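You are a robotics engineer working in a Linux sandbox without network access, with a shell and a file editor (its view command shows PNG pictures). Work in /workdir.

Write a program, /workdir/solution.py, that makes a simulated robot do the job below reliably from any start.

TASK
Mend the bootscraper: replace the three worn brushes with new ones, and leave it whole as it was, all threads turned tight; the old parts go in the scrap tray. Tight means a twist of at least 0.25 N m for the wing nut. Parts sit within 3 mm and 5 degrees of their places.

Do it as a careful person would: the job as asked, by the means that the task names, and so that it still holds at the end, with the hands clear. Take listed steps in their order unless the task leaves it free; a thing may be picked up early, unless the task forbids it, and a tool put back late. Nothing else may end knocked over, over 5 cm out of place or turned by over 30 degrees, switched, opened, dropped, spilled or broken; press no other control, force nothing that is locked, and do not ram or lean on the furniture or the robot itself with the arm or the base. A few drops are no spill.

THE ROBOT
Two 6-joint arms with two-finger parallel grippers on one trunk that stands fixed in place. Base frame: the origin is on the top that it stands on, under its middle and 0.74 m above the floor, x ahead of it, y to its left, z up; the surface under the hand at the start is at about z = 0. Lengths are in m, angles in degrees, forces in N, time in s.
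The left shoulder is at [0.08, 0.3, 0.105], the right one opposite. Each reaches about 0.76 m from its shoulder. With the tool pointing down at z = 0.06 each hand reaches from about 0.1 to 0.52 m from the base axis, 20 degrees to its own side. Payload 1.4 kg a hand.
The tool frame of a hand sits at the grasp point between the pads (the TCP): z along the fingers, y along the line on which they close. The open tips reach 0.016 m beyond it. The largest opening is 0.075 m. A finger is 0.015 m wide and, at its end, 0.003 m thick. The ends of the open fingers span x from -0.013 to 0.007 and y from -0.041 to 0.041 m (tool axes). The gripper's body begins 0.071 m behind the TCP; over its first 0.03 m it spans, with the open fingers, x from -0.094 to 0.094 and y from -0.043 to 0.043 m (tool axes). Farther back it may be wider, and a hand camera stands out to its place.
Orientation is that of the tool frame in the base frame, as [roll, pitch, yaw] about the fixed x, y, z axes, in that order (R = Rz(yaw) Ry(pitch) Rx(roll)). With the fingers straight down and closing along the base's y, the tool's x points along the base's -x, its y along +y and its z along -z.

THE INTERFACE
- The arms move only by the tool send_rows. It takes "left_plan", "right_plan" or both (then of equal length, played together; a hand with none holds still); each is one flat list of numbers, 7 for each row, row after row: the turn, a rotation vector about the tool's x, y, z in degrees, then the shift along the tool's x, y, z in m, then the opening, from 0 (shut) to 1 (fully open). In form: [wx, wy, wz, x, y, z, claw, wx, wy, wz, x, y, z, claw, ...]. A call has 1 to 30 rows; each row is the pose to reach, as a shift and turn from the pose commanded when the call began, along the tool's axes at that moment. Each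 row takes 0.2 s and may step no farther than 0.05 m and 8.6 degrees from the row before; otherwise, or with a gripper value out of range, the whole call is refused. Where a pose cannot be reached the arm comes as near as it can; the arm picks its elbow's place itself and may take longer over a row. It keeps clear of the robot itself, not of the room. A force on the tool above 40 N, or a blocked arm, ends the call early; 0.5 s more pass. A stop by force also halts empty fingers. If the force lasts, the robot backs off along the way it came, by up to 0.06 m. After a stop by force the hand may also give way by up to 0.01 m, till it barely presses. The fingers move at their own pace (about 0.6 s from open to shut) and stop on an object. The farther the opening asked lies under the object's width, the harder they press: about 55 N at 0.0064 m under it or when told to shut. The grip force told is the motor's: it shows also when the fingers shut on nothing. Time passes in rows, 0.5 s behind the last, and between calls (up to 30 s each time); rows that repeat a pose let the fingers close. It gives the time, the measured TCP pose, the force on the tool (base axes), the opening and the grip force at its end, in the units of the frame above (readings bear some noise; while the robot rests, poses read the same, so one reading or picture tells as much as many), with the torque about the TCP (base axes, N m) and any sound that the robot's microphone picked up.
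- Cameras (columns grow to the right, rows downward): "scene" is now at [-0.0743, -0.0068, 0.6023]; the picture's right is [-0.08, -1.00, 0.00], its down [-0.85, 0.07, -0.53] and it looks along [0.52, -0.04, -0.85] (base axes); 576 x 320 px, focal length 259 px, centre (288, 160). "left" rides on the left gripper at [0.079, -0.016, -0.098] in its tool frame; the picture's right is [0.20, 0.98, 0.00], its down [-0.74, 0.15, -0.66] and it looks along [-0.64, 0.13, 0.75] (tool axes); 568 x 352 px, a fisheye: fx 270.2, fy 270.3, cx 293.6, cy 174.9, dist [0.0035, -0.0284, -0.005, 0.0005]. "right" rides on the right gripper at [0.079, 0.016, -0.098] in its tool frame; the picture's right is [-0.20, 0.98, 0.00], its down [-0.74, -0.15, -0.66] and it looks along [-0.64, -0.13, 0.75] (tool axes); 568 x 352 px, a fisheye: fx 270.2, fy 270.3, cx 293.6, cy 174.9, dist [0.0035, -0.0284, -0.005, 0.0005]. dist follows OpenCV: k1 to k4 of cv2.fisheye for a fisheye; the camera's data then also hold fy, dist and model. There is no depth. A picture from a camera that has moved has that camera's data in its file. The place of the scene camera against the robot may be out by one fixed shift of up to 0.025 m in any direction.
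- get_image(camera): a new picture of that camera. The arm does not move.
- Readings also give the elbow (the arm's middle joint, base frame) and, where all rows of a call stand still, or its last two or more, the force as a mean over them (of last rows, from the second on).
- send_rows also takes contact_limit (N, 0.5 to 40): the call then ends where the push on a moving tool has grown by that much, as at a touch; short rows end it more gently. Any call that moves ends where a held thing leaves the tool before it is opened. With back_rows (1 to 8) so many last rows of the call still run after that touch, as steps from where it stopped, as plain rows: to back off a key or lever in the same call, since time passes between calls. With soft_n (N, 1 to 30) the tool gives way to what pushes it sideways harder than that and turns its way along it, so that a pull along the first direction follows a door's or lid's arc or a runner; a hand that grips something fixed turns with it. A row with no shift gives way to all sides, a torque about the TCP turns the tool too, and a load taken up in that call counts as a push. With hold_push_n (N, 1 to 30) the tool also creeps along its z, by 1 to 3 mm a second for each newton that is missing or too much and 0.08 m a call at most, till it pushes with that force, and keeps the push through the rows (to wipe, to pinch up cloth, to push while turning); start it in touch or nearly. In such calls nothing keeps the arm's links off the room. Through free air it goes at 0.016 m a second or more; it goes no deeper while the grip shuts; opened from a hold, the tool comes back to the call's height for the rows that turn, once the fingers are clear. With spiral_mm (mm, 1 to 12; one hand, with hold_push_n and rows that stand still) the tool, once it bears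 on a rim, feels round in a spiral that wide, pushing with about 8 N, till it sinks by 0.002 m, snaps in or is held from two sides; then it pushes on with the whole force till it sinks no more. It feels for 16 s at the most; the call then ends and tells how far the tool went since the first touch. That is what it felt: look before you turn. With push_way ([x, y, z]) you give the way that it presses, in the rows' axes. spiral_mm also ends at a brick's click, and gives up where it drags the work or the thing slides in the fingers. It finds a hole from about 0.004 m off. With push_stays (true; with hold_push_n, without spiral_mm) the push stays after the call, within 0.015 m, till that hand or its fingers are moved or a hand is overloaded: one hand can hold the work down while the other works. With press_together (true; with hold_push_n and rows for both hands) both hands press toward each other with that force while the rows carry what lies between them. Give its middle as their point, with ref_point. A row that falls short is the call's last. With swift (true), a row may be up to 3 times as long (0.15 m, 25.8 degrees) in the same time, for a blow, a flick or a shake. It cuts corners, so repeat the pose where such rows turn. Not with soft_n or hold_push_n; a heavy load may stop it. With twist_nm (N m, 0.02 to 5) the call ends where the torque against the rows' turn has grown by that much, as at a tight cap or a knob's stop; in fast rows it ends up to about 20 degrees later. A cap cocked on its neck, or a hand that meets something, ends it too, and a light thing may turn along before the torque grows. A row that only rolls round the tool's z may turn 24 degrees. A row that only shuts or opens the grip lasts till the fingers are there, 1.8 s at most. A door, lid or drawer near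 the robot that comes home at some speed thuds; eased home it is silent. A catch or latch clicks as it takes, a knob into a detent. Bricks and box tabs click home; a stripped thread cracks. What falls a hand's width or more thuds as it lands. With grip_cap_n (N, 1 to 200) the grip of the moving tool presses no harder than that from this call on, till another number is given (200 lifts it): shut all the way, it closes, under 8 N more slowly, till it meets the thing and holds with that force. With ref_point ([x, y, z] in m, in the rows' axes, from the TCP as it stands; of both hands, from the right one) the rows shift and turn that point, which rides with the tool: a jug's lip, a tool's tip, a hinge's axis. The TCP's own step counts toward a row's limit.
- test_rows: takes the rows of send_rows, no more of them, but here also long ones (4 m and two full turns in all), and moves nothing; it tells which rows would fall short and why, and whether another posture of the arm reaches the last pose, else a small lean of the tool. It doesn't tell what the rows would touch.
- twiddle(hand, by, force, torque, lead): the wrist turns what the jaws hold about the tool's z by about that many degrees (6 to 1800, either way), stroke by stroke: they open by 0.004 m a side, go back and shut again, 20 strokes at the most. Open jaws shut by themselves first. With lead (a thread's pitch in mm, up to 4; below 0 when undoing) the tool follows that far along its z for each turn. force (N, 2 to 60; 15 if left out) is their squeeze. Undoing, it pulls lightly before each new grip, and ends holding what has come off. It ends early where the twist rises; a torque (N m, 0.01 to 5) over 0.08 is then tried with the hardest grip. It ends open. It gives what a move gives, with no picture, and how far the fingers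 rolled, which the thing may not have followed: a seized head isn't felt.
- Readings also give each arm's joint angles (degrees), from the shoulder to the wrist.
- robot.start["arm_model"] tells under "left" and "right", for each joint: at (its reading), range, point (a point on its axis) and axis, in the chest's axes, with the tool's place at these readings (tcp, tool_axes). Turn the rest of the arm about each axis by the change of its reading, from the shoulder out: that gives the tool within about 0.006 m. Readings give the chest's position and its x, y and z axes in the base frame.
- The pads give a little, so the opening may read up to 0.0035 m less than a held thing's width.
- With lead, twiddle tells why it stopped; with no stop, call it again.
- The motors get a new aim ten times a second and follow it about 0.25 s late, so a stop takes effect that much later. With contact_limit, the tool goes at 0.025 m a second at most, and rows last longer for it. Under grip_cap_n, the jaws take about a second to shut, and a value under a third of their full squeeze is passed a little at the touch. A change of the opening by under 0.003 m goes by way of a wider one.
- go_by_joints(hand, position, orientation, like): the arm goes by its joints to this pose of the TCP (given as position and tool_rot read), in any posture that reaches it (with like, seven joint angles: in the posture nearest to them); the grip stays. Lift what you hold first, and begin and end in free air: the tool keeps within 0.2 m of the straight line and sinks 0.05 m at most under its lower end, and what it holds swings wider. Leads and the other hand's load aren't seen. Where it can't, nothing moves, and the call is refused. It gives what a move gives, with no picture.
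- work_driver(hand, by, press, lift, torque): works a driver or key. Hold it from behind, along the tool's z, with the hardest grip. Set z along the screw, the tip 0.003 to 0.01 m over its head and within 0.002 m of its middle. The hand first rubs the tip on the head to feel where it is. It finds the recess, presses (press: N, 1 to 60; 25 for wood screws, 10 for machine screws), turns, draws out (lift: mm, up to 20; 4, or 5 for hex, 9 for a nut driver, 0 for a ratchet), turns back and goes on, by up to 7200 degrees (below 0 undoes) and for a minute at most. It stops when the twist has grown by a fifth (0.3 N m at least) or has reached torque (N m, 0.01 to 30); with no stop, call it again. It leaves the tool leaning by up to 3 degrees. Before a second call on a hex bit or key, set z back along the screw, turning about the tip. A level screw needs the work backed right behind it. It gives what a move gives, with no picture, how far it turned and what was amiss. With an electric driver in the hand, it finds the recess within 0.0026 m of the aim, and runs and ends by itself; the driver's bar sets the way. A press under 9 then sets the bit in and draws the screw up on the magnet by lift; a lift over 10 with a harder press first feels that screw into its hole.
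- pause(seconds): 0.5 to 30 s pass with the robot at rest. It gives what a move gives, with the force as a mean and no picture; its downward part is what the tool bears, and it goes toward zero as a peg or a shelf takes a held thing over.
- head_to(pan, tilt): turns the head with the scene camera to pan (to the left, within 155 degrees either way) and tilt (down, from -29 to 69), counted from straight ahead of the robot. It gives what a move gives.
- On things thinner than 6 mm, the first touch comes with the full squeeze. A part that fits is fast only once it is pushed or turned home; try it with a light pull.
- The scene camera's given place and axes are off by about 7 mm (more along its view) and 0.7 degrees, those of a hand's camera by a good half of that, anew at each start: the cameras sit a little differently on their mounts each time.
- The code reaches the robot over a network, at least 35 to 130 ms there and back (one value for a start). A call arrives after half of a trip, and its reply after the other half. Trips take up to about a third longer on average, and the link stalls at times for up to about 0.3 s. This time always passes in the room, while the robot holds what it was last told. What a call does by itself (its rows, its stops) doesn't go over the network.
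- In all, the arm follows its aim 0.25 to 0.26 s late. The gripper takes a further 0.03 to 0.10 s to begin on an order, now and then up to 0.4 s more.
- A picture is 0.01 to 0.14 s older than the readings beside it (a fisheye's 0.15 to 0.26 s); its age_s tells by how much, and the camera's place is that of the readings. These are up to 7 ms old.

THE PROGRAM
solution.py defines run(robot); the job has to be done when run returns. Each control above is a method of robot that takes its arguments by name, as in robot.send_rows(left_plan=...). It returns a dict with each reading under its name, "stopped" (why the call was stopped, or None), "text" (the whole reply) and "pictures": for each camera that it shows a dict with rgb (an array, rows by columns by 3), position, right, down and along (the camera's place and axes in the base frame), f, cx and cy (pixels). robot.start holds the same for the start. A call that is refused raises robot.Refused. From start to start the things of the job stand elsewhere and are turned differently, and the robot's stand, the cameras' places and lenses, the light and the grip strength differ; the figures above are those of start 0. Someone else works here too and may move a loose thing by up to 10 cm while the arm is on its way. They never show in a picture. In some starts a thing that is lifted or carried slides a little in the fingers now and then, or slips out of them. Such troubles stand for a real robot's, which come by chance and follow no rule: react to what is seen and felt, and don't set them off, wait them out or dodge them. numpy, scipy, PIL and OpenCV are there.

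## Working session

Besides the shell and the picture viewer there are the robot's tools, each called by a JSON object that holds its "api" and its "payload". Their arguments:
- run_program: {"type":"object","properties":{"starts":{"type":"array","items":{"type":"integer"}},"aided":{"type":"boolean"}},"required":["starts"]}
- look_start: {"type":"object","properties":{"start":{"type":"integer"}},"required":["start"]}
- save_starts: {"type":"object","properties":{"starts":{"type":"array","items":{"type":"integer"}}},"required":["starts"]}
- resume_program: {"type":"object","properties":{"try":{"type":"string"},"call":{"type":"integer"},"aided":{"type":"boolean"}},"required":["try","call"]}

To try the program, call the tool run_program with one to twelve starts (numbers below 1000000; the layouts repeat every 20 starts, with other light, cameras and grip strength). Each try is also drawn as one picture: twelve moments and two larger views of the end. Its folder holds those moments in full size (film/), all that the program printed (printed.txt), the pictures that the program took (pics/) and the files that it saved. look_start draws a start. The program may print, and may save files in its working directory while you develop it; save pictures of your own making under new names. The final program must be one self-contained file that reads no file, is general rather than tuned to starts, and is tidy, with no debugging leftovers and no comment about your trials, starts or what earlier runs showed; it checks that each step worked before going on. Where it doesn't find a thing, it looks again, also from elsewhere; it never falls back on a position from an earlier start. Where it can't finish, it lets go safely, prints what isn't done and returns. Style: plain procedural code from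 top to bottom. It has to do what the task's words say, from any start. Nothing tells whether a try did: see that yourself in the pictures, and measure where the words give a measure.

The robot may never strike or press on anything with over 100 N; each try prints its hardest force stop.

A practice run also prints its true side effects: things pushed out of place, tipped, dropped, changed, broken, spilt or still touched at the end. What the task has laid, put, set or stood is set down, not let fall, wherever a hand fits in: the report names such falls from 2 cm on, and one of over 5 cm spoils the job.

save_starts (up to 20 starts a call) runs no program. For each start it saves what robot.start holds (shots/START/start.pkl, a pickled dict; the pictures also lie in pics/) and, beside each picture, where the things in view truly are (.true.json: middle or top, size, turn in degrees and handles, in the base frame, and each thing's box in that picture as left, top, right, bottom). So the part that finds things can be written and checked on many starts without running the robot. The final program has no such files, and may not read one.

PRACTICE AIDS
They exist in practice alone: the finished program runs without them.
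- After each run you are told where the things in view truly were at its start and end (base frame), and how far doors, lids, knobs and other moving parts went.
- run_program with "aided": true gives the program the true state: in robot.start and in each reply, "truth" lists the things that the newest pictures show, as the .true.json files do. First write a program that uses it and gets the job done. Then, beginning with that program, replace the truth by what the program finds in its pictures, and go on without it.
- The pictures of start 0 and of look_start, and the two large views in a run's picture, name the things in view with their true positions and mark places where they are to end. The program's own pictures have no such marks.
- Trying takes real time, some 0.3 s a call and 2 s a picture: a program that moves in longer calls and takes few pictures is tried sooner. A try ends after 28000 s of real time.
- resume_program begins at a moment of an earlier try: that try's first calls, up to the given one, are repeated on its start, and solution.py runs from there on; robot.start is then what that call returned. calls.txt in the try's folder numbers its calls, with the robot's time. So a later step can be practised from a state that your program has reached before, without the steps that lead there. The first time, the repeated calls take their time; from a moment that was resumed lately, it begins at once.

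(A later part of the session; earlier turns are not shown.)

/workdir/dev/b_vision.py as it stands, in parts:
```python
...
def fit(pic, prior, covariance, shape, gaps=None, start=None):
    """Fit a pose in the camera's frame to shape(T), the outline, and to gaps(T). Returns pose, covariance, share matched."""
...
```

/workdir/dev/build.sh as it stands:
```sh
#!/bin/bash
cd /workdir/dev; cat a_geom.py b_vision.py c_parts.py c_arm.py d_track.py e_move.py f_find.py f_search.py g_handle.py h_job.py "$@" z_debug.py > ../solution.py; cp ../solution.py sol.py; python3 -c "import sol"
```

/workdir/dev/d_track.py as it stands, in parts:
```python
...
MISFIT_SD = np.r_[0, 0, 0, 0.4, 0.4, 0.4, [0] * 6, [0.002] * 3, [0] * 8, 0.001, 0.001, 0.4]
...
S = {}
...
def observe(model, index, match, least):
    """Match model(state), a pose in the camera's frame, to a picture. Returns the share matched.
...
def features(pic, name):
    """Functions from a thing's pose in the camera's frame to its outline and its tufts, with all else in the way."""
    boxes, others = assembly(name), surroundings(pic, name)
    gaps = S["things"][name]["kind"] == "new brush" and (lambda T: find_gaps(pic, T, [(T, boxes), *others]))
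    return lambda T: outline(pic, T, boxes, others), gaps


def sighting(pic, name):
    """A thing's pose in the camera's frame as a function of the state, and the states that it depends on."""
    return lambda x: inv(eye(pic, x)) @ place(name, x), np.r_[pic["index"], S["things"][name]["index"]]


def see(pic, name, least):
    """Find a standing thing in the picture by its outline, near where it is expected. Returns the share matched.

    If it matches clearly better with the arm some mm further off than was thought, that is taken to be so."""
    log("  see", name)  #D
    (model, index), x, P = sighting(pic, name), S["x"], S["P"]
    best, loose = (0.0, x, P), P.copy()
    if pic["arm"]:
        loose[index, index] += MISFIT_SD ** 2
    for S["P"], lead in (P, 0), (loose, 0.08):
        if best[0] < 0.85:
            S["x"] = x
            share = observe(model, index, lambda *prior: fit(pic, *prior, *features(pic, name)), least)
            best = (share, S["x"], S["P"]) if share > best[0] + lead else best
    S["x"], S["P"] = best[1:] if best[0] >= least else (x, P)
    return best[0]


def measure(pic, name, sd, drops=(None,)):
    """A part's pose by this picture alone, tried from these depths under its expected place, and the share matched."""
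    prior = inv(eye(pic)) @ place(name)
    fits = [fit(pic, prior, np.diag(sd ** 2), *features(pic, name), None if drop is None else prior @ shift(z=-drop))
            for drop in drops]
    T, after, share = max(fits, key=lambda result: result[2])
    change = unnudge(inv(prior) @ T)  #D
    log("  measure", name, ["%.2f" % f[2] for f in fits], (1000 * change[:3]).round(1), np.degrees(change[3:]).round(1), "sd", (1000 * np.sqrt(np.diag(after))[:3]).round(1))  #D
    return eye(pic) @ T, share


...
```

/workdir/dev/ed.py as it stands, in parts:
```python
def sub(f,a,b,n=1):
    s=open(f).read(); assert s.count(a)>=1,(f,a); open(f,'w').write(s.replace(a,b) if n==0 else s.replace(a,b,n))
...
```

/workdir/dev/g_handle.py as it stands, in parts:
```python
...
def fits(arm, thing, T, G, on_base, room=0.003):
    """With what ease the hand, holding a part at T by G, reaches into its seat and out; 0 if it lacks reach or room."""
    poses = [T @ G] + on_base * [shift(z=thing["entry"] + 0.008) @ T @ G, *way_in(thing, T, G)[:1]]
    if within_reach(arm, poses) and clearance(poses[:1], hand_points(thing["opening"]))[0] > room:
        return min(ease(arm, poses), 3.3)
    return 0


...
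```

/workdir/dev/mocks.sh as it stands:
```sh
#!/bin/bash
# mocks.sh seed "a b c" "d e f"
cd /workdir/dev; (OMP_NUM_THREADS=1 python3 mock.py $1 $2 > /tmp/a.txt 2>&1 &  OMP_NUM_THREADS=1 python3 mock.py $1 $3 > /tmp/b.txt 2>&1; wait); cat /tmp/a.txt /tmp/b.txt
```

```bash
cd /workdir/dev; cat g_handle.py
```

```text
# ---------------------------------------------------------------- picking up and setting down

def frame(host):
    return place(host) if host else np.eye(4)


def nearer_arm(T):
    return min(S["arms"].values(), key=lambda arm: reach(arm, T))


def over_base(T):
    return bool(np.all(np.abs(apply(inv(place("base")), T[:3, 3])[:2]) < (0.11, 0.14)))


def ways_round(thing, seats):
    return [seat @ turn(z=yaw) for seat in seats for yaw in range(0, 360, thing["period"])]


def grip_pose(kind, x, yaw, lean):
    """The tool's pose on a part, with the ends of the pads at the part's gripping height."""
    pads = shift(y=kind["middle"]) @ turn(z=yaw) @ down(x, 0, kind["height"] + 0.00006 * lean, 0, lean)
    return pads @ shift(0.001, 0, -0.011)


def way_in(thing, T, G):
    """The poses of a tool that holds a part by G, from the mouth of the part's seat down to T."""
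    pivot = turn(z=180 * (G[0, 0] > 0)) @ shift(0.092, 0.02) if thing["period"] == 180 else np.eye(4)
    return [T @ pivot @ shift(x / 1000, y / 1000, z / 1000) @ turn(x=-roll, y=pitch) @ inv(pivot) @ G
            for x, y, z, roll, pitch in thing["way_in"]]


def fits(arm, thing, T, G, on_base, room=0.003):
    """With what ease the hand, holding a part at T by G, reaches into its seat and out; 0 if it lacks reach or room."""
    poses = [T @ G] + on_base * [shift(z=thing["entry"] + 0.008) @ T @ G, *way_in(thing, T, G)[:1]]
    if within_reach(arm, poses) and clearance(poses[:1], hand_points(thing["opening"]))[0] > room:
        return min(ease(arm, poses), 3.3)
    return 0


def can_descend(arm, T):
    return allowed(arm, [shift(z=0.06) @ T, T, shift(y=-0.012 * arm["side"]) @ T])


def choose_grip(name, host, seats):
    """A hand, its pose on the thing and its sideways tilt; if there is one, such that it also reaches a seat."""
    thing, T = S["things"][name], place(name)
    ends = [frame(host) @ seat for seat in seats]
    arms = [arm for arm in S["arms"].values() if arm is nearer_arm(T) or abs(bearing(arm, T)) < 73 and reach(arm, T) < 0.6]
    arms.sort(key=lambda arm: max(reach(arm, end) for end in [T, *ends]))
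    offsets = np.roll(thing["offsets"], -(thing["misses"] // 2))
    grips = [grip_pose(thing, x, yaw, lean) for lean in thing["leans"] for x in offsets for yaw in (0, 180)]
    grips.sort(key=lambda G: round(intrusion([T @ G], BODY)[0], 2))
    for tilt in (0,) if thing["host"] else (0, 5, -5, 10, -10, 14, -14):
        choices = []
        for G, arm in ((G, arm) for G in grips for arm in arms):
            here = fits(arm, thing, T, tilted(G, tilt), over_base(T))
            if here:
                steep = G[2, 2] < -0.92 + 0.06 * (thing["period"] == 360)
                there = max(steep and fits(arm, thing, end, G, host == "base") for end in ends) if ends else here
                choices.append((-min(here, there) - here / 100, len(choices), arm, G))
        for _, _, arm, G in sorted(choices):
            if can_descend(arm, T @ tilted(G, tilt)):
                return arm, G, tilt
    for arm in S["arms"].values():
        go_home(arm)
    thing["askew"] = thing["misses"] > 1
    raise Trouble("no hand can take hold of the %s" % name)


def tilted(G, tilt):
    return shift(z=0.0004 * abs(tilt)) @ G @ turn(x=tilt)


def take_hold(arm, name, G):
    """Note that the hand holds this thing. The pads square it up; the rest is as it was measured."""
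    thing = S["things"][name]
    off = unnudge(inv(place(name) @ G) @ tool(arm)) * [1, 0, 1, 0, 1, 0]
    thing.update(host=arm["name"], seat=inv(G @ nudge(off)), misses=0)
    arm.update({"load": thing, "held gap": arm["gap"]})


def close_on(arm, name, G, width, play=0.004, force=200, step=0.015, press=0.0):
    """Bring the open fingers to their pose on a part, and close them on it."""
    note_truth(name)  #D
    goal = place(name) @ G
    if not go(arm, goal, step=step, press=press) and apart(tool(arm), goal)[0] > 0.004:
        go(arm, goal, press=press)
    x, y, z = (tool(arm) - goal)[:3, 3]
    if norm([x, y, max(z, 0)]) > 0.002 + play:
        raise Trouble("the fingers did not get down beside the %s" % name)
    grip(arm, 0, force)
    if not holds(arm, width - 0.001, play):
        raise Trouble("the fingers did not close on the %s" % name)


def pick_up(arm, name, G, tilt):
    thing, T = S["things"][name], place(name)
    host, seat, grasp, entry = thing["host"], thing["seat"], tilted(G, tilt), thing["entry"] * over_base(T)
    opening = next((wide for wide in (OPEN, 0.062) if clearance([T @ grasp], hand_points(wide))[0] > 0.008), 0)
    find(arm, host or name, T @ grasp, OPEN)
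    travel(arm, shift(z=thing["hover"]) @ place(name) @ grasp, max(opening, thing["opening"]))
    if host or thing["marks"]:
        check_place(arm, host or name)
    close_on(arm, name, grasp, thing["width"])
    take_hold(arm, name, G)
    note_truth(name)  #D
    lift(arm, entry)
    if thing["kind"] == "side brush" and host:
        held = thing["seat"]
        photo(arm)
        if apart(held, thing["seat"])[0] > 0.01:
            set_down(arm, host, seat, False)
            raise Trouble("the %s slid in the fingers" % name)
    if doorway(arm, tool(arm)) is not None:
        go(arm, doorway(arm, tool(arm)))
    note_truth(name)  #D


def doorway(arm, T):
    """If the load is hemmed in above T, as between the studs: the pose a step nearer where it is free."""
    nearer = T @ shift(y=-0.04 * np.sign(T[0, 1]))
    room = clearance([shift(z=0.02) @ P for P in (T, nearer)], bulk(arm, arm["gap"]))
    return nearer if room[0] < 0.01 < room[1] else None


def lift(arm, entry):
    above = shift(z=entry + 0.015) @ tool(arm)
    go(arm, above, step=0.012)
    if tool(arm)[2, 3] < above[2, 3] - 0.012:
        name = arm["load"]["name"]
        go(arm, tool(arm))
        lose_track(name)
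        raise Trouble("the %s does not come up" % name)


def free_spots(kind, arms, reserved=(), ample=0.05):
    """Poses on the table with room for a thing, best first: off to one hand's side, or handy for both."""
    spots = [shift(x, y) @ turn(z=yaw) for x in np.arange(0.02, 0.45, 0.02) for y in np.arange(-0.6, 0.61, 0.02)
             if all(0.18 < reach(arm, shift(x, y)) < 0.42 for arm in arms) for yaw in (0, 45, 90, 135)]
    room = clearance(spots, cloud(kind["boxes"], 0.025), [*reserved, (place("base"), LEAFLET)])
    cost = -4 * np.minimum(room, ample)
    for k, T in enumerate(spots):
        far = max(reach(arm, T) for arm in arms)
        cost[k] += far + abs(T[0, 0]) / 20 - min(T[0, 3], 0.16) if len(arms) > 1 else 0.4 * abs(far - 0.24) + 0.5 * max(0.2 - abs(T[1, 3]), 0)
    return [spots[k] for k in np.argsort(cost) if room[k] > 0.022]


def parking(arm, relay):
    """Where to put the held thing for now. Room is kept for handing brushes over and for the side brushes."""
    thing, both, reserved = arm["load"], list(S["arms"].values()), []
    if not relay:
        reserved = [(T, [box((-0.1, 0.1), (-0.032, 0.032), (0, 0.04), DARK)]) for T in free_spots(NEW_BRUSH, both)[:1]]
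        for name in hosted("base") if thing["kind"] == "nut" else []:
            if name.endswith("side brush"):
                reserved += [(T, SIDE_BRUSH["boxes"]) for T in free_spots(SIDE_BRUSH, [nearer_arm(place(name))], reserved)[:1]]
    for arms, kept, room in (both if relay else [arm], reserved, 0.02), (both if relay else [arm], [], 0.008), ([arm], [], 0.003):
        for T in free_spots(thing, arms, kept)[:80]:
            for way in T, T @ turn(z=180):
                if fits(arm, thing, way, inv(thing["seat"]), False, room) and can_descend(arm, way @ inv(thing["seat"])):
                    return way
    raise Missing("there is no room on the table for the %s" % thing["name"])


ROUND_STUD = [(0, 0)] + [(r * np.cos(a), r * np.sin(a)) for r in (0.002, 0.004) for a in rad(range(0, 360, 60))]


def feel_way(arm, goal, entry, depth, shifts):
    """Lower a part to this depth under the mouth of its place, trying these shifts. Returns the one that let it in."""
    for dx, dy in shifts:
        go(arm, shift(dx, dy, entry + 0.005) @ goal, step=0.008)
        note_truth(arm["load"]["name"])  #D
        go(arm, shift(dx, dy, entry - depth) @ goal, step=max(depth / 3, 0.005), press=1)
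        log("  sunk %.1f" % (1000 * (goal[2, 3] + entry - tool(arm)[2, 3])))  #D
        if tool(arm)[2, 3] < goal[2, 3] + entry - max(0.6 * depth, depth - 0.008):
            return shift(dx, dy)
        go(arm, shift(dx, dy, entry + 0.012) @ goal)
    return None


def approach(arm, host, seat):
    """Carry the held thing to just above its seat, and measure both anew."""
    thing = arm["load"]
    entry = thing["entry"] * (host == "base")
    if host:
        find(arm, host, shift(z=entry) @ frame(host) @ seat @ inv(thing["seat"]))
    above = shift(z=0.045 if host == "tray" else entry + 0.018) @ frame(host) @ seat
    door = doorway(arm, above @ inv(thing["seat"]))
    travel(arm, above @ inv(thing["seat"]) if door is None else door)
    if host == "base":
        check_place(arm, host)
    elif thing["slides"]:
        photo(arm)
    if door is not None:
        go(arm, shift(z=entry + 0.018) @ frame(host) @ seat @ inv(thing["seat"]), step=0.012)


def set_down(arm, host, seat, afresh=True):
    """Lower the held thing onto the table or into its seat till it bears there, and let go."""
    thing = arm["load"]
    if afresh:
        approach(arm, host, seat)
    T, G, entry = frame(host) @ seat, inv(thing["seat"]), thing["entry"] * (host == "base")
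    note_truth(thing["name"])  #D
    if host == "tray":
        along = feel_way(arm, T @ G, 0.031, 0.031, np.outer([0, -0.013, 0.013], T[:2, 0]))
        T = T if along is None else along @ T
    on_stud = entry and afresh and thing["kind"] != "new brush"
    if not on_stud or feel_way(arm, T @ G, entry, min(entry, 0.012), ROUND_STUD) is not None:
        if entry and thing["way_in"]:
            go(arm, *way_in(thing, T, G), step=0.006 if thing["kind"] == "new brush" else 0.01)
        go(arm, T @ G, step=0.01, press=4)
    note_truth(thing["name"])  #D
    log("  short %.1f" % (1000 * (tool(arm)[2, 3] - (T @ G)[2, 3])))  #D
    if thing["slides"] and tool(arm)[2, 3] > (T @ G)[2, 3] + 0.003:
        photo(arm)
    if place(thing["name"])[2, 3] > T[2, 3] + (0.004 if entry else 0.022):
        thing["misses"] += 1
        go(arm, shift(z=entry + 0.025) @ T @ G, step=0.012)
        raise Trouble("the %s did not go down into its place" % thing["name"])
    let_go(arm)
    if host:
        thing.update(host=host, seat=seat)
    note_truth(thing["name"])  #D
    go(arm, shift(z=thing["hover"]) @ tool(arm), step=0.015)
    if entry and thing["slides"]:
        check_seat(arm, thing["name"])
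    note_truth(thing["name"])  #D


def check_seat(arm, name):
    """Make sure that a brush has stayed down and straight in its seat."""
    pic = photo(arm)
    see(pic, "base", 0.75)
    T, share = measure(pic, name, np.r_[0.003, 0.003, 0.005, 0.04, 0.04, 0.03])
    distance, degrees = apart(T, place(name))
    if share > 0.7 and (distance > 0.006 or degrees > 5):
        lose_track(name)
        raise Trouble("the %s sits askew" % name)


def let_go(arm):
    """Stop pressing, then open the fingers a little."""
    thing, arm["load"] = arm["load"], None
    put(thing["name"], flat(place(thing["name"])), 0.003, 3)
    go(arm, shift(z=0.0005) @ tool(arm))
    grip(arm, thing["width"] + 0.012)


def wing_grip(roll, way):
    """The tool's pose on a nut's wing tips, this far round from its top; way 1 has the camera on the outside."""
    return shift(z=0.014) @ turn(x=roll) @ grip_pose(dict(middle=0, height=-0.003), 0, -90 * way * np.sign(roll), 0)


def other_grips(thing):
    """Poses of the tool on a part that lies any side up, and the width there; those nearest to its top come first."""
    for roll in 0, 90, -90, 180:
        y, z = apply(turn(x=-roll), corners_of(thing))[:, 1:].T
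        y = y[z > z.max() - 0.015]
        face = dict(middle=(y.min() + y.max()) / 2, height=z.max() - 0.011)
        for lean, x in ((lean, x) for lean in (0, 15, 30) for x in np.array([0, 0.3, -0.3]) * size_of(thing)[2]):
            for yaw in 0, 180:
                yield turn(x=roll) @ grip_pose(face, x, yaw, lean), np.ptp(y)
        if thing["kind"] == "nut" and not roll:
            yield from ((wing_grip(side * degrees, way), 0.04) for degrees in (60, 68, 45, 95, 80, 110, 125)
                        for side in (1, -1) for way in (1, -1))


def pick_up_askew(name):
    """Take hold of a part that lies askew, wherever the hand finds room; after misses, in other ways."""
    thing, T = S["things"][name], place(name)
    arms = sorted(S["arms"].values(), key=lambda arm: reach(arm, T))
    grips = [(*grip, tilt) for tilt in (0, 15, -15, 30, -30) for grip in other_grips(thing)]
    if thing["misses"] > 1:
        np.random.default_rng(thing["misses"]).shuffle(grips)
    for G, width, tilt in grips:
        poses = [shift(z=rise) @ T @ G @ turn(x=tilt) for rise in np.arange(0, 0.009, 0.001)]
        for opening in (min(width + 0.024, OPEN), min(width + 0.012, OPEN)) if poses[0][2, 2] < -0.5 else ():
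            free = ((clearance(poses, hand_points(opening, 0.02), TABLE_TOP) > -0.001)
                    & (clearance(poses, hand_points(opening, 0), TABLE_TOP) > 0.003)
                    & (clearance(poses, BODY, TABLE_TOP) > 0.012))
            grasp = poses[free.argmax()]
            for arm in arms if free.any() else ():
                if has_access(arm, grasp):
                    log("GRIP askew", name, arm["name"], "tool tilt %.0f on part %.0f" % (180 - tilt_of(grasp), 180 - tilt_of(G)), "opening %.0f" % (1000 * opening), "rise", free.argmax(), tilt)  #D
                    travel(arm, grasp @ shift(z=-0.04), opening)
                    close_on(arm, name, inv(T) @ grasp, width, 0.011, 14 if thing["kind"] == "nut" else 200, 0.005, 1)
                    return take_hold(arm, name, G)
    raise Missing("no hand can take hold of the %s where it lies" % name)


def has_access(arm, T):
    """Whether the hand gets to T and away again, along its fingers as well as upwards."""
    poses = [shift(z=0.04) @ T @ shift(z=-0.04), T @ shift(z=-0.04), T, shift(z=0.04) @ T]
    return not intrusion([T], BODY)[0] and within_reach(arm, poses) and allowed(arm, poses) and way_to(arm, poses[1])


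def stand_up(arm):
    """Put the held part on the table as nearly upright as the hand can turn it, and let it settle.

    A nut that would fall back is laid flat instead, where the hand has room to take it by the wing tips."""
    thing, opening = arm["load"], min(arm["gap"] + 0.012, OPEN)
    spots = np.array([T @ turn(z=yaw) for T in free_spots(thing, [arm], (), 0.1)[:300] for yaw in (0, 180)])
    points, nut = hand_points(opening), thing["kind"] == "nut"
    for roll in sorted([*range(-30, 31, 5), 90, -90] if nut else range(-180, 180, 5), key=abs):
        lie = shift(z=-apply(turn(x=roll), corners_of(thing))[:, 2].min()) @ turn(x=roll)
        grasp = lie @ inv(thing["seat"])
        if grasp[2, 2] > -0.3 or apply(grasp, points)[:, 2].min() < 0.001 or apply(grasp, BODY)[:, 2].min() < 0.015:
            continue
        grasps = [grasp] + [turn(z=yaw) @ lie @ wing_grip(-60 * np.sign(roll), 1)
                            for yaw in (-20, 20) if nut and abs(roll) == 90]
        room = np.min([clearance(spots @ G, np.r_[points, points - [0, 0, 0.04]]) for G in grasps], 0)
        both_ways = np.minimum(room.reshape(-1, 2).min(1), 0.015).repeat(2)
        for k in np.argsort(-both_ways - np.minimum(room, 0.03), kind="stable"):
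            T, out = spots[k] @ grasp, rad(bearing(arm, spots[k]))
            if (room[k] > 0.008 and abs(T[:2, 2] @ [np.cos(out), np.sin(out)]) < 0.4
                    and within_reach(arm, spots[k] @ grasps) and all(has_access(arm, G) for G in spots[k] @ grasps)):
                log("STAND UP", thing["name"], "roll", roll, "tool tilt %.0f" % (180 - tilt_of(T)), (1000 * T[:3, 3]).round(), "room %.0f" % (1000 * room[k]))  #D
                travel(arm, shift(z=0.03) @ T)
                go(arm, T, step=0.006, press=1)
                note_truth(thing["name"])  #D
                lose_track(thing["name"])
                go(arm, tool(arm))
                grip(arm, opening)
                update(S["robot"].pause(seconds=1.5))
                go(arm, T @ shift(z=-0.015), step=0.003)
                return go(arm, T @ shift(z=-0.04), shift(z=0.04) @ T @ shift(z=-0.04), step=0.015)
    raise Missing("there is no room on the table for the %s" % thing["name"])


def bring(name, host=None, seats=()):
    """Carry a part to one of these seats, or to a free spot; by way of the table if no hand reaches both ends."""
    thing = S["things"][name]
    seats = ways_round(thing, seats)
    for _ in range(16):
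        try:
            if thing["lost"]:
                search(name)
            if thing["host"] not in SIDE:
                pick_up_askew(name) if thing["askew"] else pick_up(*choose_grip_logged(name, host, seats))
            arm = S["arms"][thing["host"]]
            if thing["askew"]:
                stand_up(arm)
                continue
            for seat in seats if thing["misses"] < 2 else ():
                if fits(arm, thing, frame(host) @ seat, inv(thing["seat"]), host == "base"):
                    return set_down(arm, host, seat)
            set_down(arm, None, parking(arm, bool(seats) and not thing["misses"]))
            if not seats:
                return None
        except Trouble as trouble:
            if thing["host"] not in SIDE:
                thing["misses"] += 1
                if thing["askew"] or thing["misses"] > 3:
                    lose_track(name)
            recover(trouble)
    raise Missing("the %s could not be brought to its place" % name)


def choose_grip_logged(name, host, seats):
    arm, G, tilt = choose_grip(name, host, seats)
    log("GRIP", name, arm["name"], G[:3, 3].round(3), "lean %.0f" % np.degrees(np.arccos(-G[2, 2])), tilt)  #D
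    return arm, name, G, tilt


def recover(trouble):
    """Free an empty hand that is down among the things."""
    print("Trying again:", trouble)
    log("TROUBLE", trouble)  #D
    doubt("base", 0.002, 0.7)
    for arm in S["arms"].values():
        if not arm["load"] and not arm["home"]:
            grip(arm, max(arm["gap"] + 0.01, 0.052))
            go(arm, shift(z=np.clip(0.1 - tool(arm)[2, 3], 0.025, 0.06)) @ tool(arm))
        if not arm["home"]:
            settle(arm)
```

```bash
cd /workdir/dev; cat h_job.py x5.py z_debug.py; cat mock.py
```

```text
# ---------------------------------------------------------------- the wing nuts

NUT_GRIP = grip_pose(NUT, 0, 0, 10)


def nut_at(side, height, yaw):
    """The pose of a nut this far up its stud, with its wings along yaw."""
    return shift(*(place("base") @ NUT_SEATS[side])[:3, 3] + [0, 0, height]) @ turn(z=yaw)


def roll(arm, side, height, start, end, lead=0.0, step=16, opening=None, **options):
    """Turn the hand round the stud from one yaw to another, rising by lead for each turn."""
    yaws = np.linspace(start, end, int(abs(end - start) / step) + 2)[1:]
    return follow(arm, [nut_at(side, height + lead * (yaw - start) / 360, yaw) @ NUT_GRIP for yaw in yaws],
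                  opening, swift=step > 8, **options)


def grip_nut(side, height):
    """Take a nut on its stud by the hub, with the nearer hand. Returns the arm and the yaw of the wings."""
    arm = nearer_arm(nut_at(side, 0, 0))
    out = bearing(arm, nut_at(side, 0, 0))
    yaw = out + wrap(heading(place(side + " wing nut")) - out, 180)
    for _ in range(7):
        try:
            find(arm, "base", nut_at(side, height, out) @ NUT_GRIP, OPEN)
            travel(arm, nut_at(side, height + NUT["hover"], yaw) @ NUT_GRIP)
            check_place(arm, "base")
            go(arm, nut_at(side, height, yaw) @ NUT_GRIP, step=0.01)
            grip(arm, 0)
            if holds(arm, NUT["width"] - 0.001):
                return arm, yaw
            yaw = out + wrap(yaw + 60 - out, 180)
            raise Trouble("the fingers did not close on the hub of the %s wing nut" % side)
        except Trouble as trouble:
            recover(trouble)
    raise Trouble("the %s wing nut cannot be gripped on its stud" % side)


def regrip(arm, side, height, start, end, look):
    """Open, turn back by half a turn and close on the hub again."""
    grip(arm, OPEN)
    roll(arm, side, height, start, end)
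    if look:
        doubt("base", 0.001, 0.3)
        see(photo(arm), "base", 0.75)
        go(arm, nut_at(side, height, end) @ NUT_GRIP)
    grip(arm, 0)
    return holds(arm, NUT["width"] - 0.001)


def unscrew(side):
    """Undo a nut by half turns under a light pull, till it comes up in the fingers."""
    name, height = side + " wing nut", 0.0
    arm, yaw = grip_nut(side, height)
    out = bearing(arm, nut_at(side, 0, 0))
    for stroke in range(24):
        before = tool(arm)[2, 3]
        roll(arm, side, height, yaw, out + 90, PITCH, 16 if stroke else 8, press=-4 if stroke else 0)
        height = min(height + PITCH * (out + 90 - yaw) / 360, THREAD)
        S["things"][name]["seat"] = inv(place("base")) @ nut_at(side, height, out + 90)
        note_truth(name)  #D
        log("  rose %.1f h %.1f" % (1000 * (tool(arm)[2, 3] - before), 1000 * height))  #D
        if tool(arm)[2, 3] > before + 0.0035:
            S["things"][name].update(host=arm["name"], seat=inv(NUT_GRIP), misses=0)
            arm.update({"load": S["things"][name], "held gap": arm["gap"]})
            return lift(arm, NUT["entry"])
        yaw = out - 90
        if not regrip(arm, side, height, out + 90, yaw, stroke % 3 == 0):
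            recover(Trouble("the fingers missed the hub of the " + name))
            arm, yaw = grip_nut(side, height)
    raise Missing("the %s does not come off" % name)


def tighten(side):
    """Run a nut down by half turns under a light push. Returns whether the twist stopped the hand at the thread's end."""
    name, height = side + " wing nut", THREAD
    arm, yaw = grip_nut(side, height)
    out = bearing(arm, nut_at(side, 0, 0))
    for stroke in range(24):
        stopped = roll(arm, side, height, yaw, out - 90, PITCH, 16 if height > PITCH else 6.5, press=2, twist_nm=0.4)
        end = out + wrap(heading(tool(arm) @ turn(y=180)) - out)
        height = max(height + PITCH * (end - yaw) / 360, 0)
        S["things"][name]["seat"] = inv(place("base")) @ nut_at(side, height, end)
        note_truth(name)  #D
        if stopped:
            follow(arm, [nut_at(side, height, end - more) @ NUT_GRIP for more in (3, 6, 9, 9)])
            twist = arm["moment"][2]
            log("  TWIST", twist, "h %.1f" % (1000 * height))  #D
            note_truth(name)  #D
            go(arm, tool(arm))
            if twist > 0.45:
                break
        yaw = end + 180 if end < out - 80 else end
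        if not regrip(arm, side, height, end, yaw, stroke % 3 == 0):
            recover(Trouble("the fingers missed the hub of the " + name))
            arm, yaw = grip_nut(side, height)
    else:
        height = THREAD
    grip(arm, OPEN)
    go(arm, shift(z=0.03) @ tool(arm))
    return height < THREAD / 2


def take_off_nut(side):
    """Undo a nut and put it aside. If it falls where no hand gets at it, that is seen to once the base is bare."""
    name = side + " wing nut"
    try:
        unscrew(side)
    except Trouble as trouble:
        recover(trouble)
    if S["things"][name]["host"] == "base":
        raise Missing("the %s could not be undone" % name)
    try:
        bring(name)
    except Missing as why:
        if S["things"][name]["host"] in SIDE:
            raise
        print("For later:", why)
        log("LATER", why)  #D
        lose_track(name)


def put_on_nut(side):
    """Set a nut on its stud and turn it tight. If it does not run down, take it off and begin again."""
    name, stud = side + " wing nut", place("base") @ NUT_SEATS[side]
    for _ in range(3):
        bring(name, "base", [inv(place("base")) @ nut_at(side, THREAD, bearing(nearer_arm(stud), stud) + 20)])
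        try:
            if tighten(side):
                S["things"][name]["tight"] = True
                return
            unscrew(side)
        except Trouble as trouble:
            if S["things"][name]["host"] == "base":
                lose_track(name)
            recover(trouble)
    raise Missing("the %s does not get tight" % name)


# ---------------------------------------------------------------- the job

def left_to_do():
    """The steps of the job that are not done, in words."""
    goals = {"worn brush": "tray", "new brush": "base", "side brush": "base"}
    steps = ["the %s is not %s" % (name, "in the tray" if goals[thing["kind"]] == "tray" else "on the base")
             for name, thing in S["things"].items() if thing["host"] != goals.get(thing["kind"], thing["host"])]
    steps += ["the %s is not tightened" % name for name, thing in S["things"].items()
              if thing["kind"] == "nut" and "tight" not in thing]
    return steps or ["no brush is replaced"]


def withdraw(arm):
    """Put down what the hand still holds, and move it out of the way."""
    try:
        if arm["load"]:
            stand_up(arm)
        go_home(arm)
    except (Trouble, Missing) as why:
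        print("The %s hand stays where it is:" % arm["name"], why)
        log("STAYS", why)  #D


def run(robot):
    begin(robot)
    try:
        survey()
        for side in "right", "left":
            take_off_nut(side)
            bring(side + " side brush")
        for k, seat in enumerate(TRAY_SEATS):
            bring("worn brush %d" % (k + 1), "tray", [seat])
        for name in [name for name, thing in S["things"].items() if thing["lost"]]:
            bring(name)
        for seat in SOLE_SEATS[::-1]:
            loose = [name for name in hosted(None) if name.startswith("new brush")]
            bring(min(loose, key=lambda name: norm(place(name)[:2, 3])), "base", [seat])
        for side in "left", "right":
            bring(side + " side brush", "base", [SIDE_SEATS[side]])
            put_on_nut(side)
        print("Done: the new brushes are in, both wing nuts are tight, and the worn brushes are in the tray.")
        log("DONE")  #D
    except (Trouble, Missing) as why:
        print("Stopped, because %s. Not done: %s." % (why, "; ".join(left_to_do())))
        log("NOT DONE", why)  #D
    for arm in sorted(S["arms"].values(), key=lambda arm: not arm["load"]):
        withdraw(arm)
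MAX_TROUBLES=14
MAX_TIME=1900

import pickle, sys, time, base64, zlib, copy, traceback
DBG = dict(lines=[], pics=[], moves=[], fits=[], checks=[], calls=0, step=0, depth=0)
np.set_printoptions(suppress=True, linewidth=200)
def log(*a):
    DBG["lines"].append(" ".join(str(x) for x in a))
    if a[0] == "TROUBLE":
        DBG["troubles"] = DBG.get("troubles", 0) + 1
        if DBG["troubles"] > globals().get("MAX_TROUBLES", 99): raise KeyboardInterrupt
def note_fit(pic, T, points, good):
    DBG["fits"].append((pic.get("n"), pixels(pic, apply(T, points)).astype(np.float32), good))
def state():
    return pickle.dumps({k: v for k, v in S.items() if k != "robot"})
def note_photo(pic):
    pic["n"] = len(DBG["pics"])
    raw = {k: v for k, v in pic.items() if k not in ("img", "maps", "hidden", "rgb", "arm")}
    DBG["pics"].append(dict(pic=raw, png=cv2.imencode(".png", pic["rgb"])[1], hidden=np.packbits(pic["hidden"]), arm=pic["arm"] and pic["arm"]["name"], S=zlib.compress(state()), truth=DBG.get("truth")))
    log("PHOTO", pic["n"], pic["arm"]["name"] if pic["arm"] else "scene")
def note_move(arm, reply, options):
    DBG["moves"].append(dict(name=arm["name"], sent=arm["sent"], read=arm["read"], q=arm["q"], qs=arm["aim"], F=arm["force"], M=arm["moment"], opt=options, stop=reply["stopped"], truth=reply.get("truth"), tool=tool(arm), t=reply["time_s"], load=arm["load"] and arm["load"]["name"]))
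    T = tool(arm)
    std = ("stopped", "stops so far", "text", "time_s", "chest", "head pan", "truth", "pictures", "left_", "right_", "left joints allow", "right joints allow")
    odd = {k: v for k, v in reply.items() if not k.startswith(std)}
    log("t%.0f" % reply["time_s"], "c%d" % DBG["calls"], arm["name"][0], (T[:3, 3] * 1000).round(1), "yaw %.1f" % heading(T @ turn(y=180)), "z", np.degrees(T[:2, 2]).round(1), "lag", (arm["q"] - arm["aim"]).round(1),
        "F", arm["force"], "Mz", arm["moment"][2], "gap %.1f" % (1000 * arm["gap"]), reply[arm["name"] + "_gripper_force"], options or "", (reply["stopped"] or "")[:200], odd or "")
def note_truth(name):
    if not DBG.get("truth"): return
    key = {"new": "green", "wor": "worn"}.get(name[:3], "wing" if "nut" in name else "black")
    T = place(name); c = apply(T, {"green": (0, 0, .019), "worn": (0, 0, .019), "wing": (0, 0, .011), "black": (0, -.016, .032)}[key])
    ts = [t for t in DBG["truth"] if t["name"].startswith(key)]; b = [t for t in DBG["truth"] if t["name"].startswith("boots")]
    if not ts: return log("      TRUE none")
    t = min(ts, key=lambda t: norm(c - t["centre"]))
    log("      TRUE", name, (1000 * np.array(t["centre"])).round(), t["yaw"], t["tilt"], "est-true", (1000 * (c - t["centre"])).round(1), "%.1f" % wrap(heading(T) - t["yaw"], 180),
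        *(["base", b[0]["centre"][:2], b[0]["yaw"], "est-true", (1000 * (place("base")[:2, 3] - b[0]["centre"][:2])).round(1)] if b else []))
class Counted:
    def __init__(self, robot): self._r = robot; self.start = robot.start; self.Refused = robot.Refused
    def __getattr__(self, key):
        def call(**kw):
            reply = getattr(self._r, key)(**kw); DBG["calls"] += 1
            DBG["truth"] = reply.get("truth") or DBG.get("truth"); DBG["reply"] = {k: v for k, v in reply.items() if k != "pictures"}
            if reply["time_s"] > globals().get("MAX_TIME", 9999) if "time_s" in reply else 0: raise KeyboardInterrupt
            return reply
        return call
def dump():
    open("log.txt", "w").write("\n".join(DBG["lines"]) + "\n")
    DBG["S"] = state()
    pickle.dump(DBG, open("log.pkl", "wb"))
def stepped(f):
    def g(*a, **k):
        if DBG["depth"]: return f(*a, **k)
        DBG["step"] += 1
        if RESUME and DBG["step"] < RESUME[0]: return
        if DBG["step"] > globals().get("LAST_STEP", 99): raise KeyboardInterrupt
        DBG["checks"].append((DBG["step"], DBG["calls"], zlib.compress(state()), f.__name__))
        log("STEP", DBG["step"], "call", DBG["calls"], f.__name__, a[:2], "cpu %.0f" % time.process_time()); DBG["depth"] = 1
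        try: return f(*a, **k)
        finally: DBG["depth"] = 0
    return g
RESUME = globals().get("RESUME")
for _n in STEPS if "STEPS" in globals() else ("survey", "take_off_nut", "bring", "put_on_nut"): globals()[_n] = stepped(globals()[_n])
_begin = begin
def begin(robot):
    global RESUME
    if "STATES" in globals(): RESUME = pick_state(robot)
    if RESUME:
        S.update(pickle.loads(zlib.decompress(base64.b64decode(RESUME[2]))), robot=robot); DBG["calls"] = RESUME[1]; freshen()
    else: _begin(robot)
_run = run
def run(robot):
    DBG["truth"] = robot.start.get("truth")
    try:
        _run(Counted(robot))
    except KeyboardInterrupt: pass
    except Exception:
        log(traceback.format_exc()); raise
    finally:
        dump()
"""Kinematic dry run of the planning on the saved layouts: mock.py seed start..."""
from replay import *
import sol
from scipy.spatial.transform import Rotation as Rot
class Mock:
    class Refused(Exception): pass
    def __init__(s,start): s.start=start; s.t=0; s.q={}; s.cmd={}; s.gap={}; s.tw=0; s.leaf=9; s.h={}
    def reply(s,stopped=None,**k):
        r=dict(stopped=stopped,time_s=s.t,**k)
        for n,a in S['arms'].items():
            q=s.q.get(n,a["motors"]); T=forward(a,q)[0]; g=s.gap.get(n,.075)
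            r.update({n+'_position':T[:3,3],n+'_tool_rot':Rot.from_matrix(T[:3,:3]).as_euler('xyz',degrees=True),n+'_joint angles':np.insert(q,2,0),n+'_finger_gap':g,n+'_gripper_force':50*(a['opening']==0),n+'_ft_force':[0,0,0],n+'_moment':[0,0,.6]})
        return r
    def test_rows(s,**k): return dict(text='every row is in reach')
    def go_by_joints(s,**k): raise s.Refused()
    def pause(s,**k): s.t+=.5; return s.reply()
    def head_to(s,**k): s.t+=1; return s.reply()
    def send_rows(s,left_plan=None,right_plan=None,swift=False,**o):
        n='left' if left_plan else 'right'; a=S['arms'][n]; rows=np.array(left_plan or right_plan).reshape(-1,7); assert len(rows)<=30
        C=s.cmd.get(n,a['read']); q=s.q.get(n,a["motors"]); last=C; aim=q; k=3 if swift else 1
        for r in rows:
            T=C@nudge(np.r_[r[3:6],rad(r[:3])]); d,g=apart(last,T); assert d<=.05*k and g<=8.6*k,(d,g); last=T
            aim,m=inverse(a,T,aim); assert m>0,('limit',aim); tgt=aim-strain(a,aim)-sag(a,aim); fr=FRICTION+DRAG*(reach(a,T)-.2); q=tgt-np.clip(tgt-q,-fr,fr); s.t+=.2
            pts=hand_points(s.gap.get(n,.075))
            if a['load']: pts=np.r_[pts,apply(a['load']['seat'],cloud(a['load']['boxes']))]
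            E=a['chest']
            for ax,p,an in zip(a['axes'][:2],a['points'][:2],rad(q-a['at'])): E=E@pose(rot(ax*an),p-rot(ax*an)@p)
            s.elbow=min(getattr(s,'elbow',9),S['ends']['left']-apply(E,a['points'][2])[1])
            P=apply(tool(a,q=q),pts); L=s.L; x0=L['centre'][0]-L['size'][1]/2
            lf=np.max([(x0+.73*P[:,2]-P[:,0])*.81,np.abs(P[:,1]-L['centre'][1])-.21,P[:,2]-.265],0).min(); s.leaf=min(s.leaf,lf)
            cl=clearance([tool(a,q=q)],pts)[0] if sys._getframe(4).f_code.co_name=='travel' else 1
            if cl<.006: log('CLOSE',round(1000*cl),(1000*tool(a,q=q)[:3,3]).round())
            if a['load'] and sys._getframe(4).f_code.co_name=='travel': s.h.setdefault(a['load']['kind'],[]).append(P[:,2].min())
            if lf<.02: log("LEAF",round(1000*lf),(1000*tool(a,q=q)[:3,3]).round())
        s.cmd[n]=last; s.q[n]=q; s.t+=.5; op=rows[-1,6]*.075
        if op==0:
            if a['load']: op=a['load']['width']
            else: op=min((t for t in S['things'].values() if 'width' in t),key=lambda t:norm(apply(place(t['name']),(0,t['middle'],t['height']))-tool(a,q=q)[:3,3]))['width']
        s.t+=abs(op-s.gap.get(n,.075))*6; s.gap[n]=op
        if 'twist_nm' in o:
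            s.tw+=1
            if s.tw%13==0: s.cmd[n]=forward(a,q)[0]; return s.reply('twist')
        return s.reply()
def dry(st,seed,verbose=False):
    T=shot(st); m=Mock(R.start); m.L=[t for t in T if t['name']=='leaflet'][0]; rng=np.random.default_rng(seed*100+st)
    DBG.update(lines=[],moves=[],checks=[],step=0,calls=0,depth=0)
    def survey():
        by=[t for t in T if t['name']=='bootscraper base'][0]['centre'][1]; S['ends']=dict(left=by+.59,right=by-.59)
        for a in S['arms'].values():
            S['x'][a['index'][:6]]=np.clip(rng.normal(size=6),-2,2)*ARM_SD[:6]*(seed>0); go(a,shift(z=.05)@tool(a)); travel(a,down(.22,.3*a['side'],.16)); go(a,down(.2,.3*a['side'],.11,0,-15)); go_home(a)
        k=0
        for t in T:
            P=shift(*t['centre'][:2])@turn(z=t['yaw'])
            if t['name']=='bootscraper base': enter('base',BASE); put('base',P@turn(z=90),.001,1)
            if t['name']=='scrap tray': enter('tray',TRAY); put('tray',P@turn(z=wrap(t['yaw'],90)-t['yaw']),.001,1)
            if t['name'].startswith('green'): k+=1; enter('new brush %d'%k,NEW_BRUSH); put('new brush %d'%k,P,.001,1)
        for k,seat in enumerate(SOLE_SEATS): enter('worn brush %d'%(k+1),WORN_BRUSH,'base',seat)
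        for side in SIDE: enter(side+' side brush',SIDE_BRUSH,'base',SIDE_SEATS[side]); enter(side+' wing nut',NUT,'base',NUT_SEATS[side])
    sol.survey=survey; sol.photo=lambda a:None; sol.see=lambda *a:1.; sol.respot=lambda *a:True; sol.check_place=lambda *a:None; sol.check_seat=lambda *a:None; sol.dump=lambda:None; sol.check_load=lambda a:None
    t0=time.time(); sol.run(m); L=DBG['lines']
    sp=[-float(l.split()[6]) for l in L if l.startswith(' travel')]
    print('start',st,'t %.0f cpu %.0f'%(m.t,time.time()-t0),'leaf %.0f elbow %.0f'%(1000*m.leaf,1000*m.elbow),'lack',sorted(sp)[:3],'close',sorted(int(l.split()[1]) for l in L if l.startswith('CLOSE'))[:3],{k[:4]:(len(v),round(1000*np.mean(v)),round(1000*np.max(v))) for k,v in m.h.items()},'|',' '.join(l.split()[1][0]+l.split()[2][0]+':'+l.split()[4][0]+l.split()[-2]+('/'+l.split()[-1] if l.split()[-1]!='0' else '') for l in L if l.startswith('GRIP')),[l for l in L if l.startswith(('TROUBLE','NOT'))][:3],flush=True)
    open('/tmp/mock_%d.txt'%st,'w').write('\n'.join(L))
    return draw(st,m.L)
def draw(st,L):
    im=np.full((320,520,3),235,np.uint8); px=lambda P:np.round(np.c_[260-400*P[:,1],300-400*P[:,0]]).astype(np.int32)
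    def poly(T,b,c): cv2.polylines(im,[px(apply(T,[(b[0][0],b[0][1],0),(b[1][0],b[0][1],0),(b[1][0],b[1][1],0),(b[0][0],b[1][1],0)]))],True,c,1)
    for b in ROBOT+[box((0,.7),S['ends'].values(),(0,0),0)]: poly(np.eye(4),b,(0,0,0))
    poly(shift(*L['centre'][:2]),box((-.096,.096),(-.21,.21),(0,0),0),(150,150,150))
    for c in DBG['checks']+[(0,0,zlib.compress(state()))]:
        S.update(pickle.loads(zlib.decompress(c[2])))
        for n in hosted(None):
            for b in S['things'][n]['boxes'][:2]: poly(place(n),b,{'n':(0,160,0),'b':(200,0,0),'t':(0,0,200),'w':(0,100,160)}.get(n[0],(160,0,160)))
    for e,f in zip(DBG['moves'],DBG['moves'][1:]):
        if e['load'] and not f['load'] and e['tool'][2,3]<.022: cv2.circle(im,tuple(px(e['tool'][None,:3,3])[0]),3,(0,120,255),-1)
    cv2.putText(im,str(st),(4,16),0,.6,(0,0,0),2); return im
if __name__=='__main__':
    ims=[dry(int(st),int(sys.argv[1])) for st in sys.argv[2:]]
    while len(ims)%3: ims.append(ims[0]*0)
    cv2.imwrite('/workdir/pics/m.png',np.vstack([np.hstack(ims[i:i+3]) for i in range(0,len(ims),3)]))
```

```bash
cd /workdir/dev; cat ed.py; cat > /tmp/e2.py <<'EOF'
from ed import *
s = open('d_track.py').read()
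a = s.index('    (model, index), x, P = sighting(pic, name), S["x"], S["P"]')
b = s.index('def measure(')
s = s[:a] + '''    (model, index), before = sighting(pic, name), (S["x"], S["P"].copy())

    def match(*prior):
        return fit(pic, *prior, *features(pic, name))

    share = observe(model, index, match, least)
    if share < 0.85 and pic["arm"]:
        first, (S["x"], S["P"]) = (S["x"], S["P"]), before
        S["P"][index, index] += MISFIT_SD ** 2
        second = observe(model, index, match, least)
        if second < max(share + 0.08, least):
            S["x"], S["P"] = first
        share = second if second >= share + 0.08 else share
    return share


''' + s[b:]
open('d_track.py','w').write(s)
s = open('mock.py').read()
s = s.replace("assert m>0,('limit',aim);", "assert m and min(*(aim-a['range'][:,0]),*(a['range'][:,1]-aim))>0,('limit',aim); s.q2=min(getattr(s,'q2',99),aim[2]);")
s = s.replace("'leaf %.0f elbow %.0f'%(1000*m.leaf,1000*m.elbow)", "'leaf %.0f elbow %.0f q2 %.0f'%(1000*m.leaf,1000*m.elbow,m.q2)")
open('mock.py','w').write(s)
EOF
PYTHONPATH=. python3 /tmp/e2.py; ./build.sh x5.py; timeout 570 ./mocks.sh 1 "0 1 2 3 4" "5 8 9 13 15"
```

```text
def sub(f,a,b,n=1):
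    s=open(f).read(); assert s.count(a)>=1,(f,a); open(f,'w').write(s.replace(a,b) if n==0 else s.replace(a,b,n))
def between(f,a,b,new):
    s=open(f).read(); i=s.index(a); j=s.index(b,i) if b else len(s); open(f,'w').write(s[:i]+new+s[j:])
Traceback (most recent call last):
  File "/workdir/dev/mock.py", line 78, in <module>
    ims=[dry(int(st),int(sys.argv[1])) for st in sys.argv[2:]]
         ~~~^^^^^^^^^^^^^^^^^^^^^^^^^^
  File "/workdir/dev/mock.py", line 60, in dry
    t0=time.time(); sol.run(m); L=DBG['lines']
                    ~~~~~~~^^^
  File "/workdir/dev/sol.py", line 2162, in run
    _run(Counted(robot))
    ~~~~^^^^^^^^^^^^^^^^
  File "/workdir/dev/sol.py", line 2073, in run
    bring("worn brush %d" % (k + 1), "tray", [seat])
    ~~~~~^^^^^^^^^^^^^^^^^^^^^^^^^^^^^^^^^^^^^^^^^^^
  File "/workdir/dev/sol.py", line 2146, in g
    try: return f(*a, **k)
                ~^^^^^^^^^
  File "/workdir/dev/sol.py", line 1864, in bring
    pick_up_askew(name) if thing["askew"] else pick_up(*choose_grip_logged(name, host, seats))
                                                        ~~~~~~~~~~~~~~~~~~^^^^^^^^^^^^^^^^^^^
  File "/workdir/dev/sol.py", line 1885, in choose_grip_logged
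    arm, G, tilt = choose_grip(name, host, seats)
                   ~~~~~~~~~~~^^^^^^^^^^^^^^^^^^^
  File "/workdir/dev/sol.py", line 1585, in choose_grip
    choices.append((-min(here, there) - here / 100, len(choices), arm, G))
                    ^^^^^^^^^^^^^^^^^
TypeError: The numpy boolean negative, the `-` operator, is not supported, use the `~` operator or the logical_not function instead.
Traceback (most recent call last):
  File "/workdir/dev/mock.py", line 78, in <module>
    ims=[dry(int(st),int(sys.argv[1])) for st in sys.argv[2:]]
         ~~~^^^^^^^^^^^^^^^^^^^^^^^^^^
  File "/workdir/dev/mock.py", line 60, in dry
    t0=time.time(); sol.run(m); L=DBG['lines']
                    ~~~~~~~^^^
  File "/workdir/dev/sol.py", line 2162, in run
    _run(Counted(robot))
    ~~~~^^^^^^^^^^^^^^^^
  File "/workdir/dev/sol.py", line 2073, in run
    bring("worn brush %d" % (k + 1), "tray", [seat])
    ~~~~~^^^^^^^^^^^^^^^^^^^^^^^^^^^^^^^^^^^^^^^^^^^
  File "/workdir/dev/sol.py", line 2146, in g
    try: return f(*a, **k)
                ~^^^^^^^^^
  File "/workdir/dev/sol.py", line 1864, in bring
    pick_up_askew(name) if thing["askew"] else pick_up(*choose_grip_logged(name, host, seats))
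                                                        ~~~~~~~~~~~~~~~~~~^^^^^^^^^^^^^^^^^^^
  File "/workdir/dev/sol.py", line 1885, in choose_grip_logged
    arm, G, tilt = choose_grip(name, host, seats)
                   ~~~~~~~~~~~^^^^^^^^^^^^^^^^^^^
  File "/workdir/dev/sol.py", line 1585, in choose_grip
    choices.append((-min(here, there) - here / 100, len(choices), arm, G))
                    ^^^^^^^^^^^^^^^^^
TypeError: The numpy boolean negative, the `-` operator, is not supported, use the `~` operator or the logical_not function instead.
```

```bash
cd /workdir/dev; cat > /tmp/e3.py <<'EOF'
from ed import *
sub('g_handle.py', 'there = max(steep and fits(arm, thing, end, G, host == "base") for end in ends) if ends else here',
 'there = max(fits(arm, thing, end, G, host == "base") if steep else 0 for end in ends) if ends else here')
EOF
PYTHONPATH=. python3 /tmp/e3.py; ./build.sh x5.py; timeout 570 ./mocks.sh 1 "0 1 2 3 4" "5 8 9 13 15"
```

```text
Done: the new brushes are in, both wing nuts are tight, and the worn brushes are in the tray.
start 0 t 588 cpu 56 leaf 36 elbow 129 q2 41 lack [-0.0, -0.0, -0.0] close [5] {'nut': (68, 66, 139), 'side': (88, 75, 139), 'worn': (54, 60, 108), 'new ': (79, 38, 62)} | rs:r15 ls:r15 wb:r10 wb:r10 wb:r10 nb:l10 nb:r10 nb:l10 nb:r10 nb:l20 ls:r15 lw:r15 rs:r15 rw:r10 []
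Done: the new brushes are in, both wing nuts are tight, and the worn brushes are in the tray.
start 1 t 570 cpu 52 leaf 36 elbow 163 q2 40 lack [-4.0, -0.0, -0.0] close [6] {'nut': (58, 71, 139), 'side': (99, 72, 139), 'worn': (54, 60, 108), 'new ': (75, 41, 71)} | rs:r15 ls:r15 wb:r10 wb:r10 wb:r10 nb:r0 nb:l10 nb:r10 nb:l20 ls:r15 lw:r15 rs:r15 rw:r10 []
Done: the new brushes are in, both wing nuts are tight, and the worn brushes are in the tray.
start 2 t 568 cpu 39 leaf 25 elbow 241 q2 41 lack [-0.0, -0.0, -0.0] close [5] {'nut': (74, 61, 139), 'side': (71, 76, 139), 'worn': (54, 58, 68), 'new ': (81, 42, 70)} | rs:r15 ls:l15 wb:r10 wb:r10 wb:r10 nb:l10 nb:r10 nb:l10 nb:l10 ls:l15 lw:l10 rs:r15 rw:r10 []
Done: the new brushes are in, both wing nuts are tight, and the worn brushes are in the tray.
start 3 t 587 cpu 49 leaf 46 elbow 335 q2 34 lack [-1.0, -0.0, -0.0] close [3, 4, 5] {'nut': (76, 67, 139), 'side': (75, 81, 139), 'worn': (63, 56, 121), 'new ': (107, 55, 121)} | rs:l15 ls:l15 wb:l10 wb:r10 wb:l20 wb:l10 nb:l10 nb:l10 nb:l10/10 ls:l15 lw:l10 rs:l15 rw:l10 []
Done: the new brushes are in, both wing nuts are tight, and the worn brushes are in the tray.
start 4 t 585 cpu 50 leaf -29 elbow 304 q2 41 lack [-0.0, -0.0, -0.0] close [] {'nut': (75, 59, 139), 'side': (82, 78, 139), 'worn': (68, 56, 121), 'new ': (85, 51, 121)} | rs:l15 ls:l15 wb:r10 wb:r20 wb:l10 wb:r10 nb:l10 nb:l10 nb:l30 ls:l15 lw:l10 rs:l15 rw:r15 []
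Done: the new brushes are in, both wing nuts are tight, and the worn brushes are in the tray.
start 5 t 573 cpu 40 leaf 31 elbow 188 q2 41 lack [-0.0, -0.0, -0.0] close [5] {'nut': (92, 55, 139), 'side': (79, 75, 139), 'worn': (62, 58, 68), 'new ': (68, 45, 84)} | rs:r15 ls:l15 wb:r10 wb:r10 wb:r10 nb:l10 nb:r10 nb:l10 nb:l10 ls:l15 lw:l10 rs:r15 rw:r10 []
Done: the new brushes are in, both wing nuts are tight, and the worn brushes are in the tray.
start 8 t 581 cpu 44 leaf 27 elbow 386 q2 34 lack [-0.0, -0.0, -0.0] close [] {'nut': (84, 76, 139), 'side': (93, 89, 169), 'worn': (64, 55, 63), 'new ': (90, 47, 108)} | rs:l15 ls:l15 wb:l10 wb:r10 wb:l20 wb:l10 nb:l10 nb:l10 nb:l10 ls:l15 lw:l10 rs:l15 rw:l10 []
Done: the new brushes are in, both wing nuts are tight, and the worn brushes are in the tray.
start 9 t 568 cpu 39 leaf 38 elbow 261 q2 41 lack [-0.0, -0.0, -0.0] close [] {'nut': (72, 62, 139), 'side': (64, 77, 139), 'worn': (54, 58, 68), 'new ': (70, 46, 83)} | rs:r15 ls:l15 wb:r10 wb:r10 wb:r10 nb:l10 nb:r10 nb:l10 nb:l10 ls:l15 lw:l10 rs:r15 rw:r10 []
Done: the new brushes are in, both wing nuts are tight, and the worn brushes are in the tray.
start 13 t 592 cpu 57 leaf 27 elbow 139 q2 41 lack [-0.0, -0.0, -0.0] close [5] {'nut': (62, 68, 139), 'side': (98, 72, 139), 'worn': (55, 60, 108), 'new ': (88, 36, 62)} | rs:r15 ls:r15 wb:r10 wb:r10 wb:r10 nb:l10 nb:r10 nb:l10 nb:r10 nb:l30/-10 ls:r15 lw:r15 rs:r15 rw:r10 []
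Done: the new brushes are in, both wing nuts are tight, and the worn brushes are in the tray.
start 15 t 566 cpu 57 leaf 25 elbow 130 q2 41 lack [-0.0, -0.0, -0.0] close [5] {'nut': (83, 58, 139), 'side': (95, 76, 136), 'worn': (61, 58, 68), 'new ': (77, 45, 108)} | rs:r15 ls:r15 wb:r10 wb:r10 wb:r10 nb:l10 nb:r10 nb:r10 nb:l20 ls:r15 lw:r10 rs:r15 rw:r10 []
```

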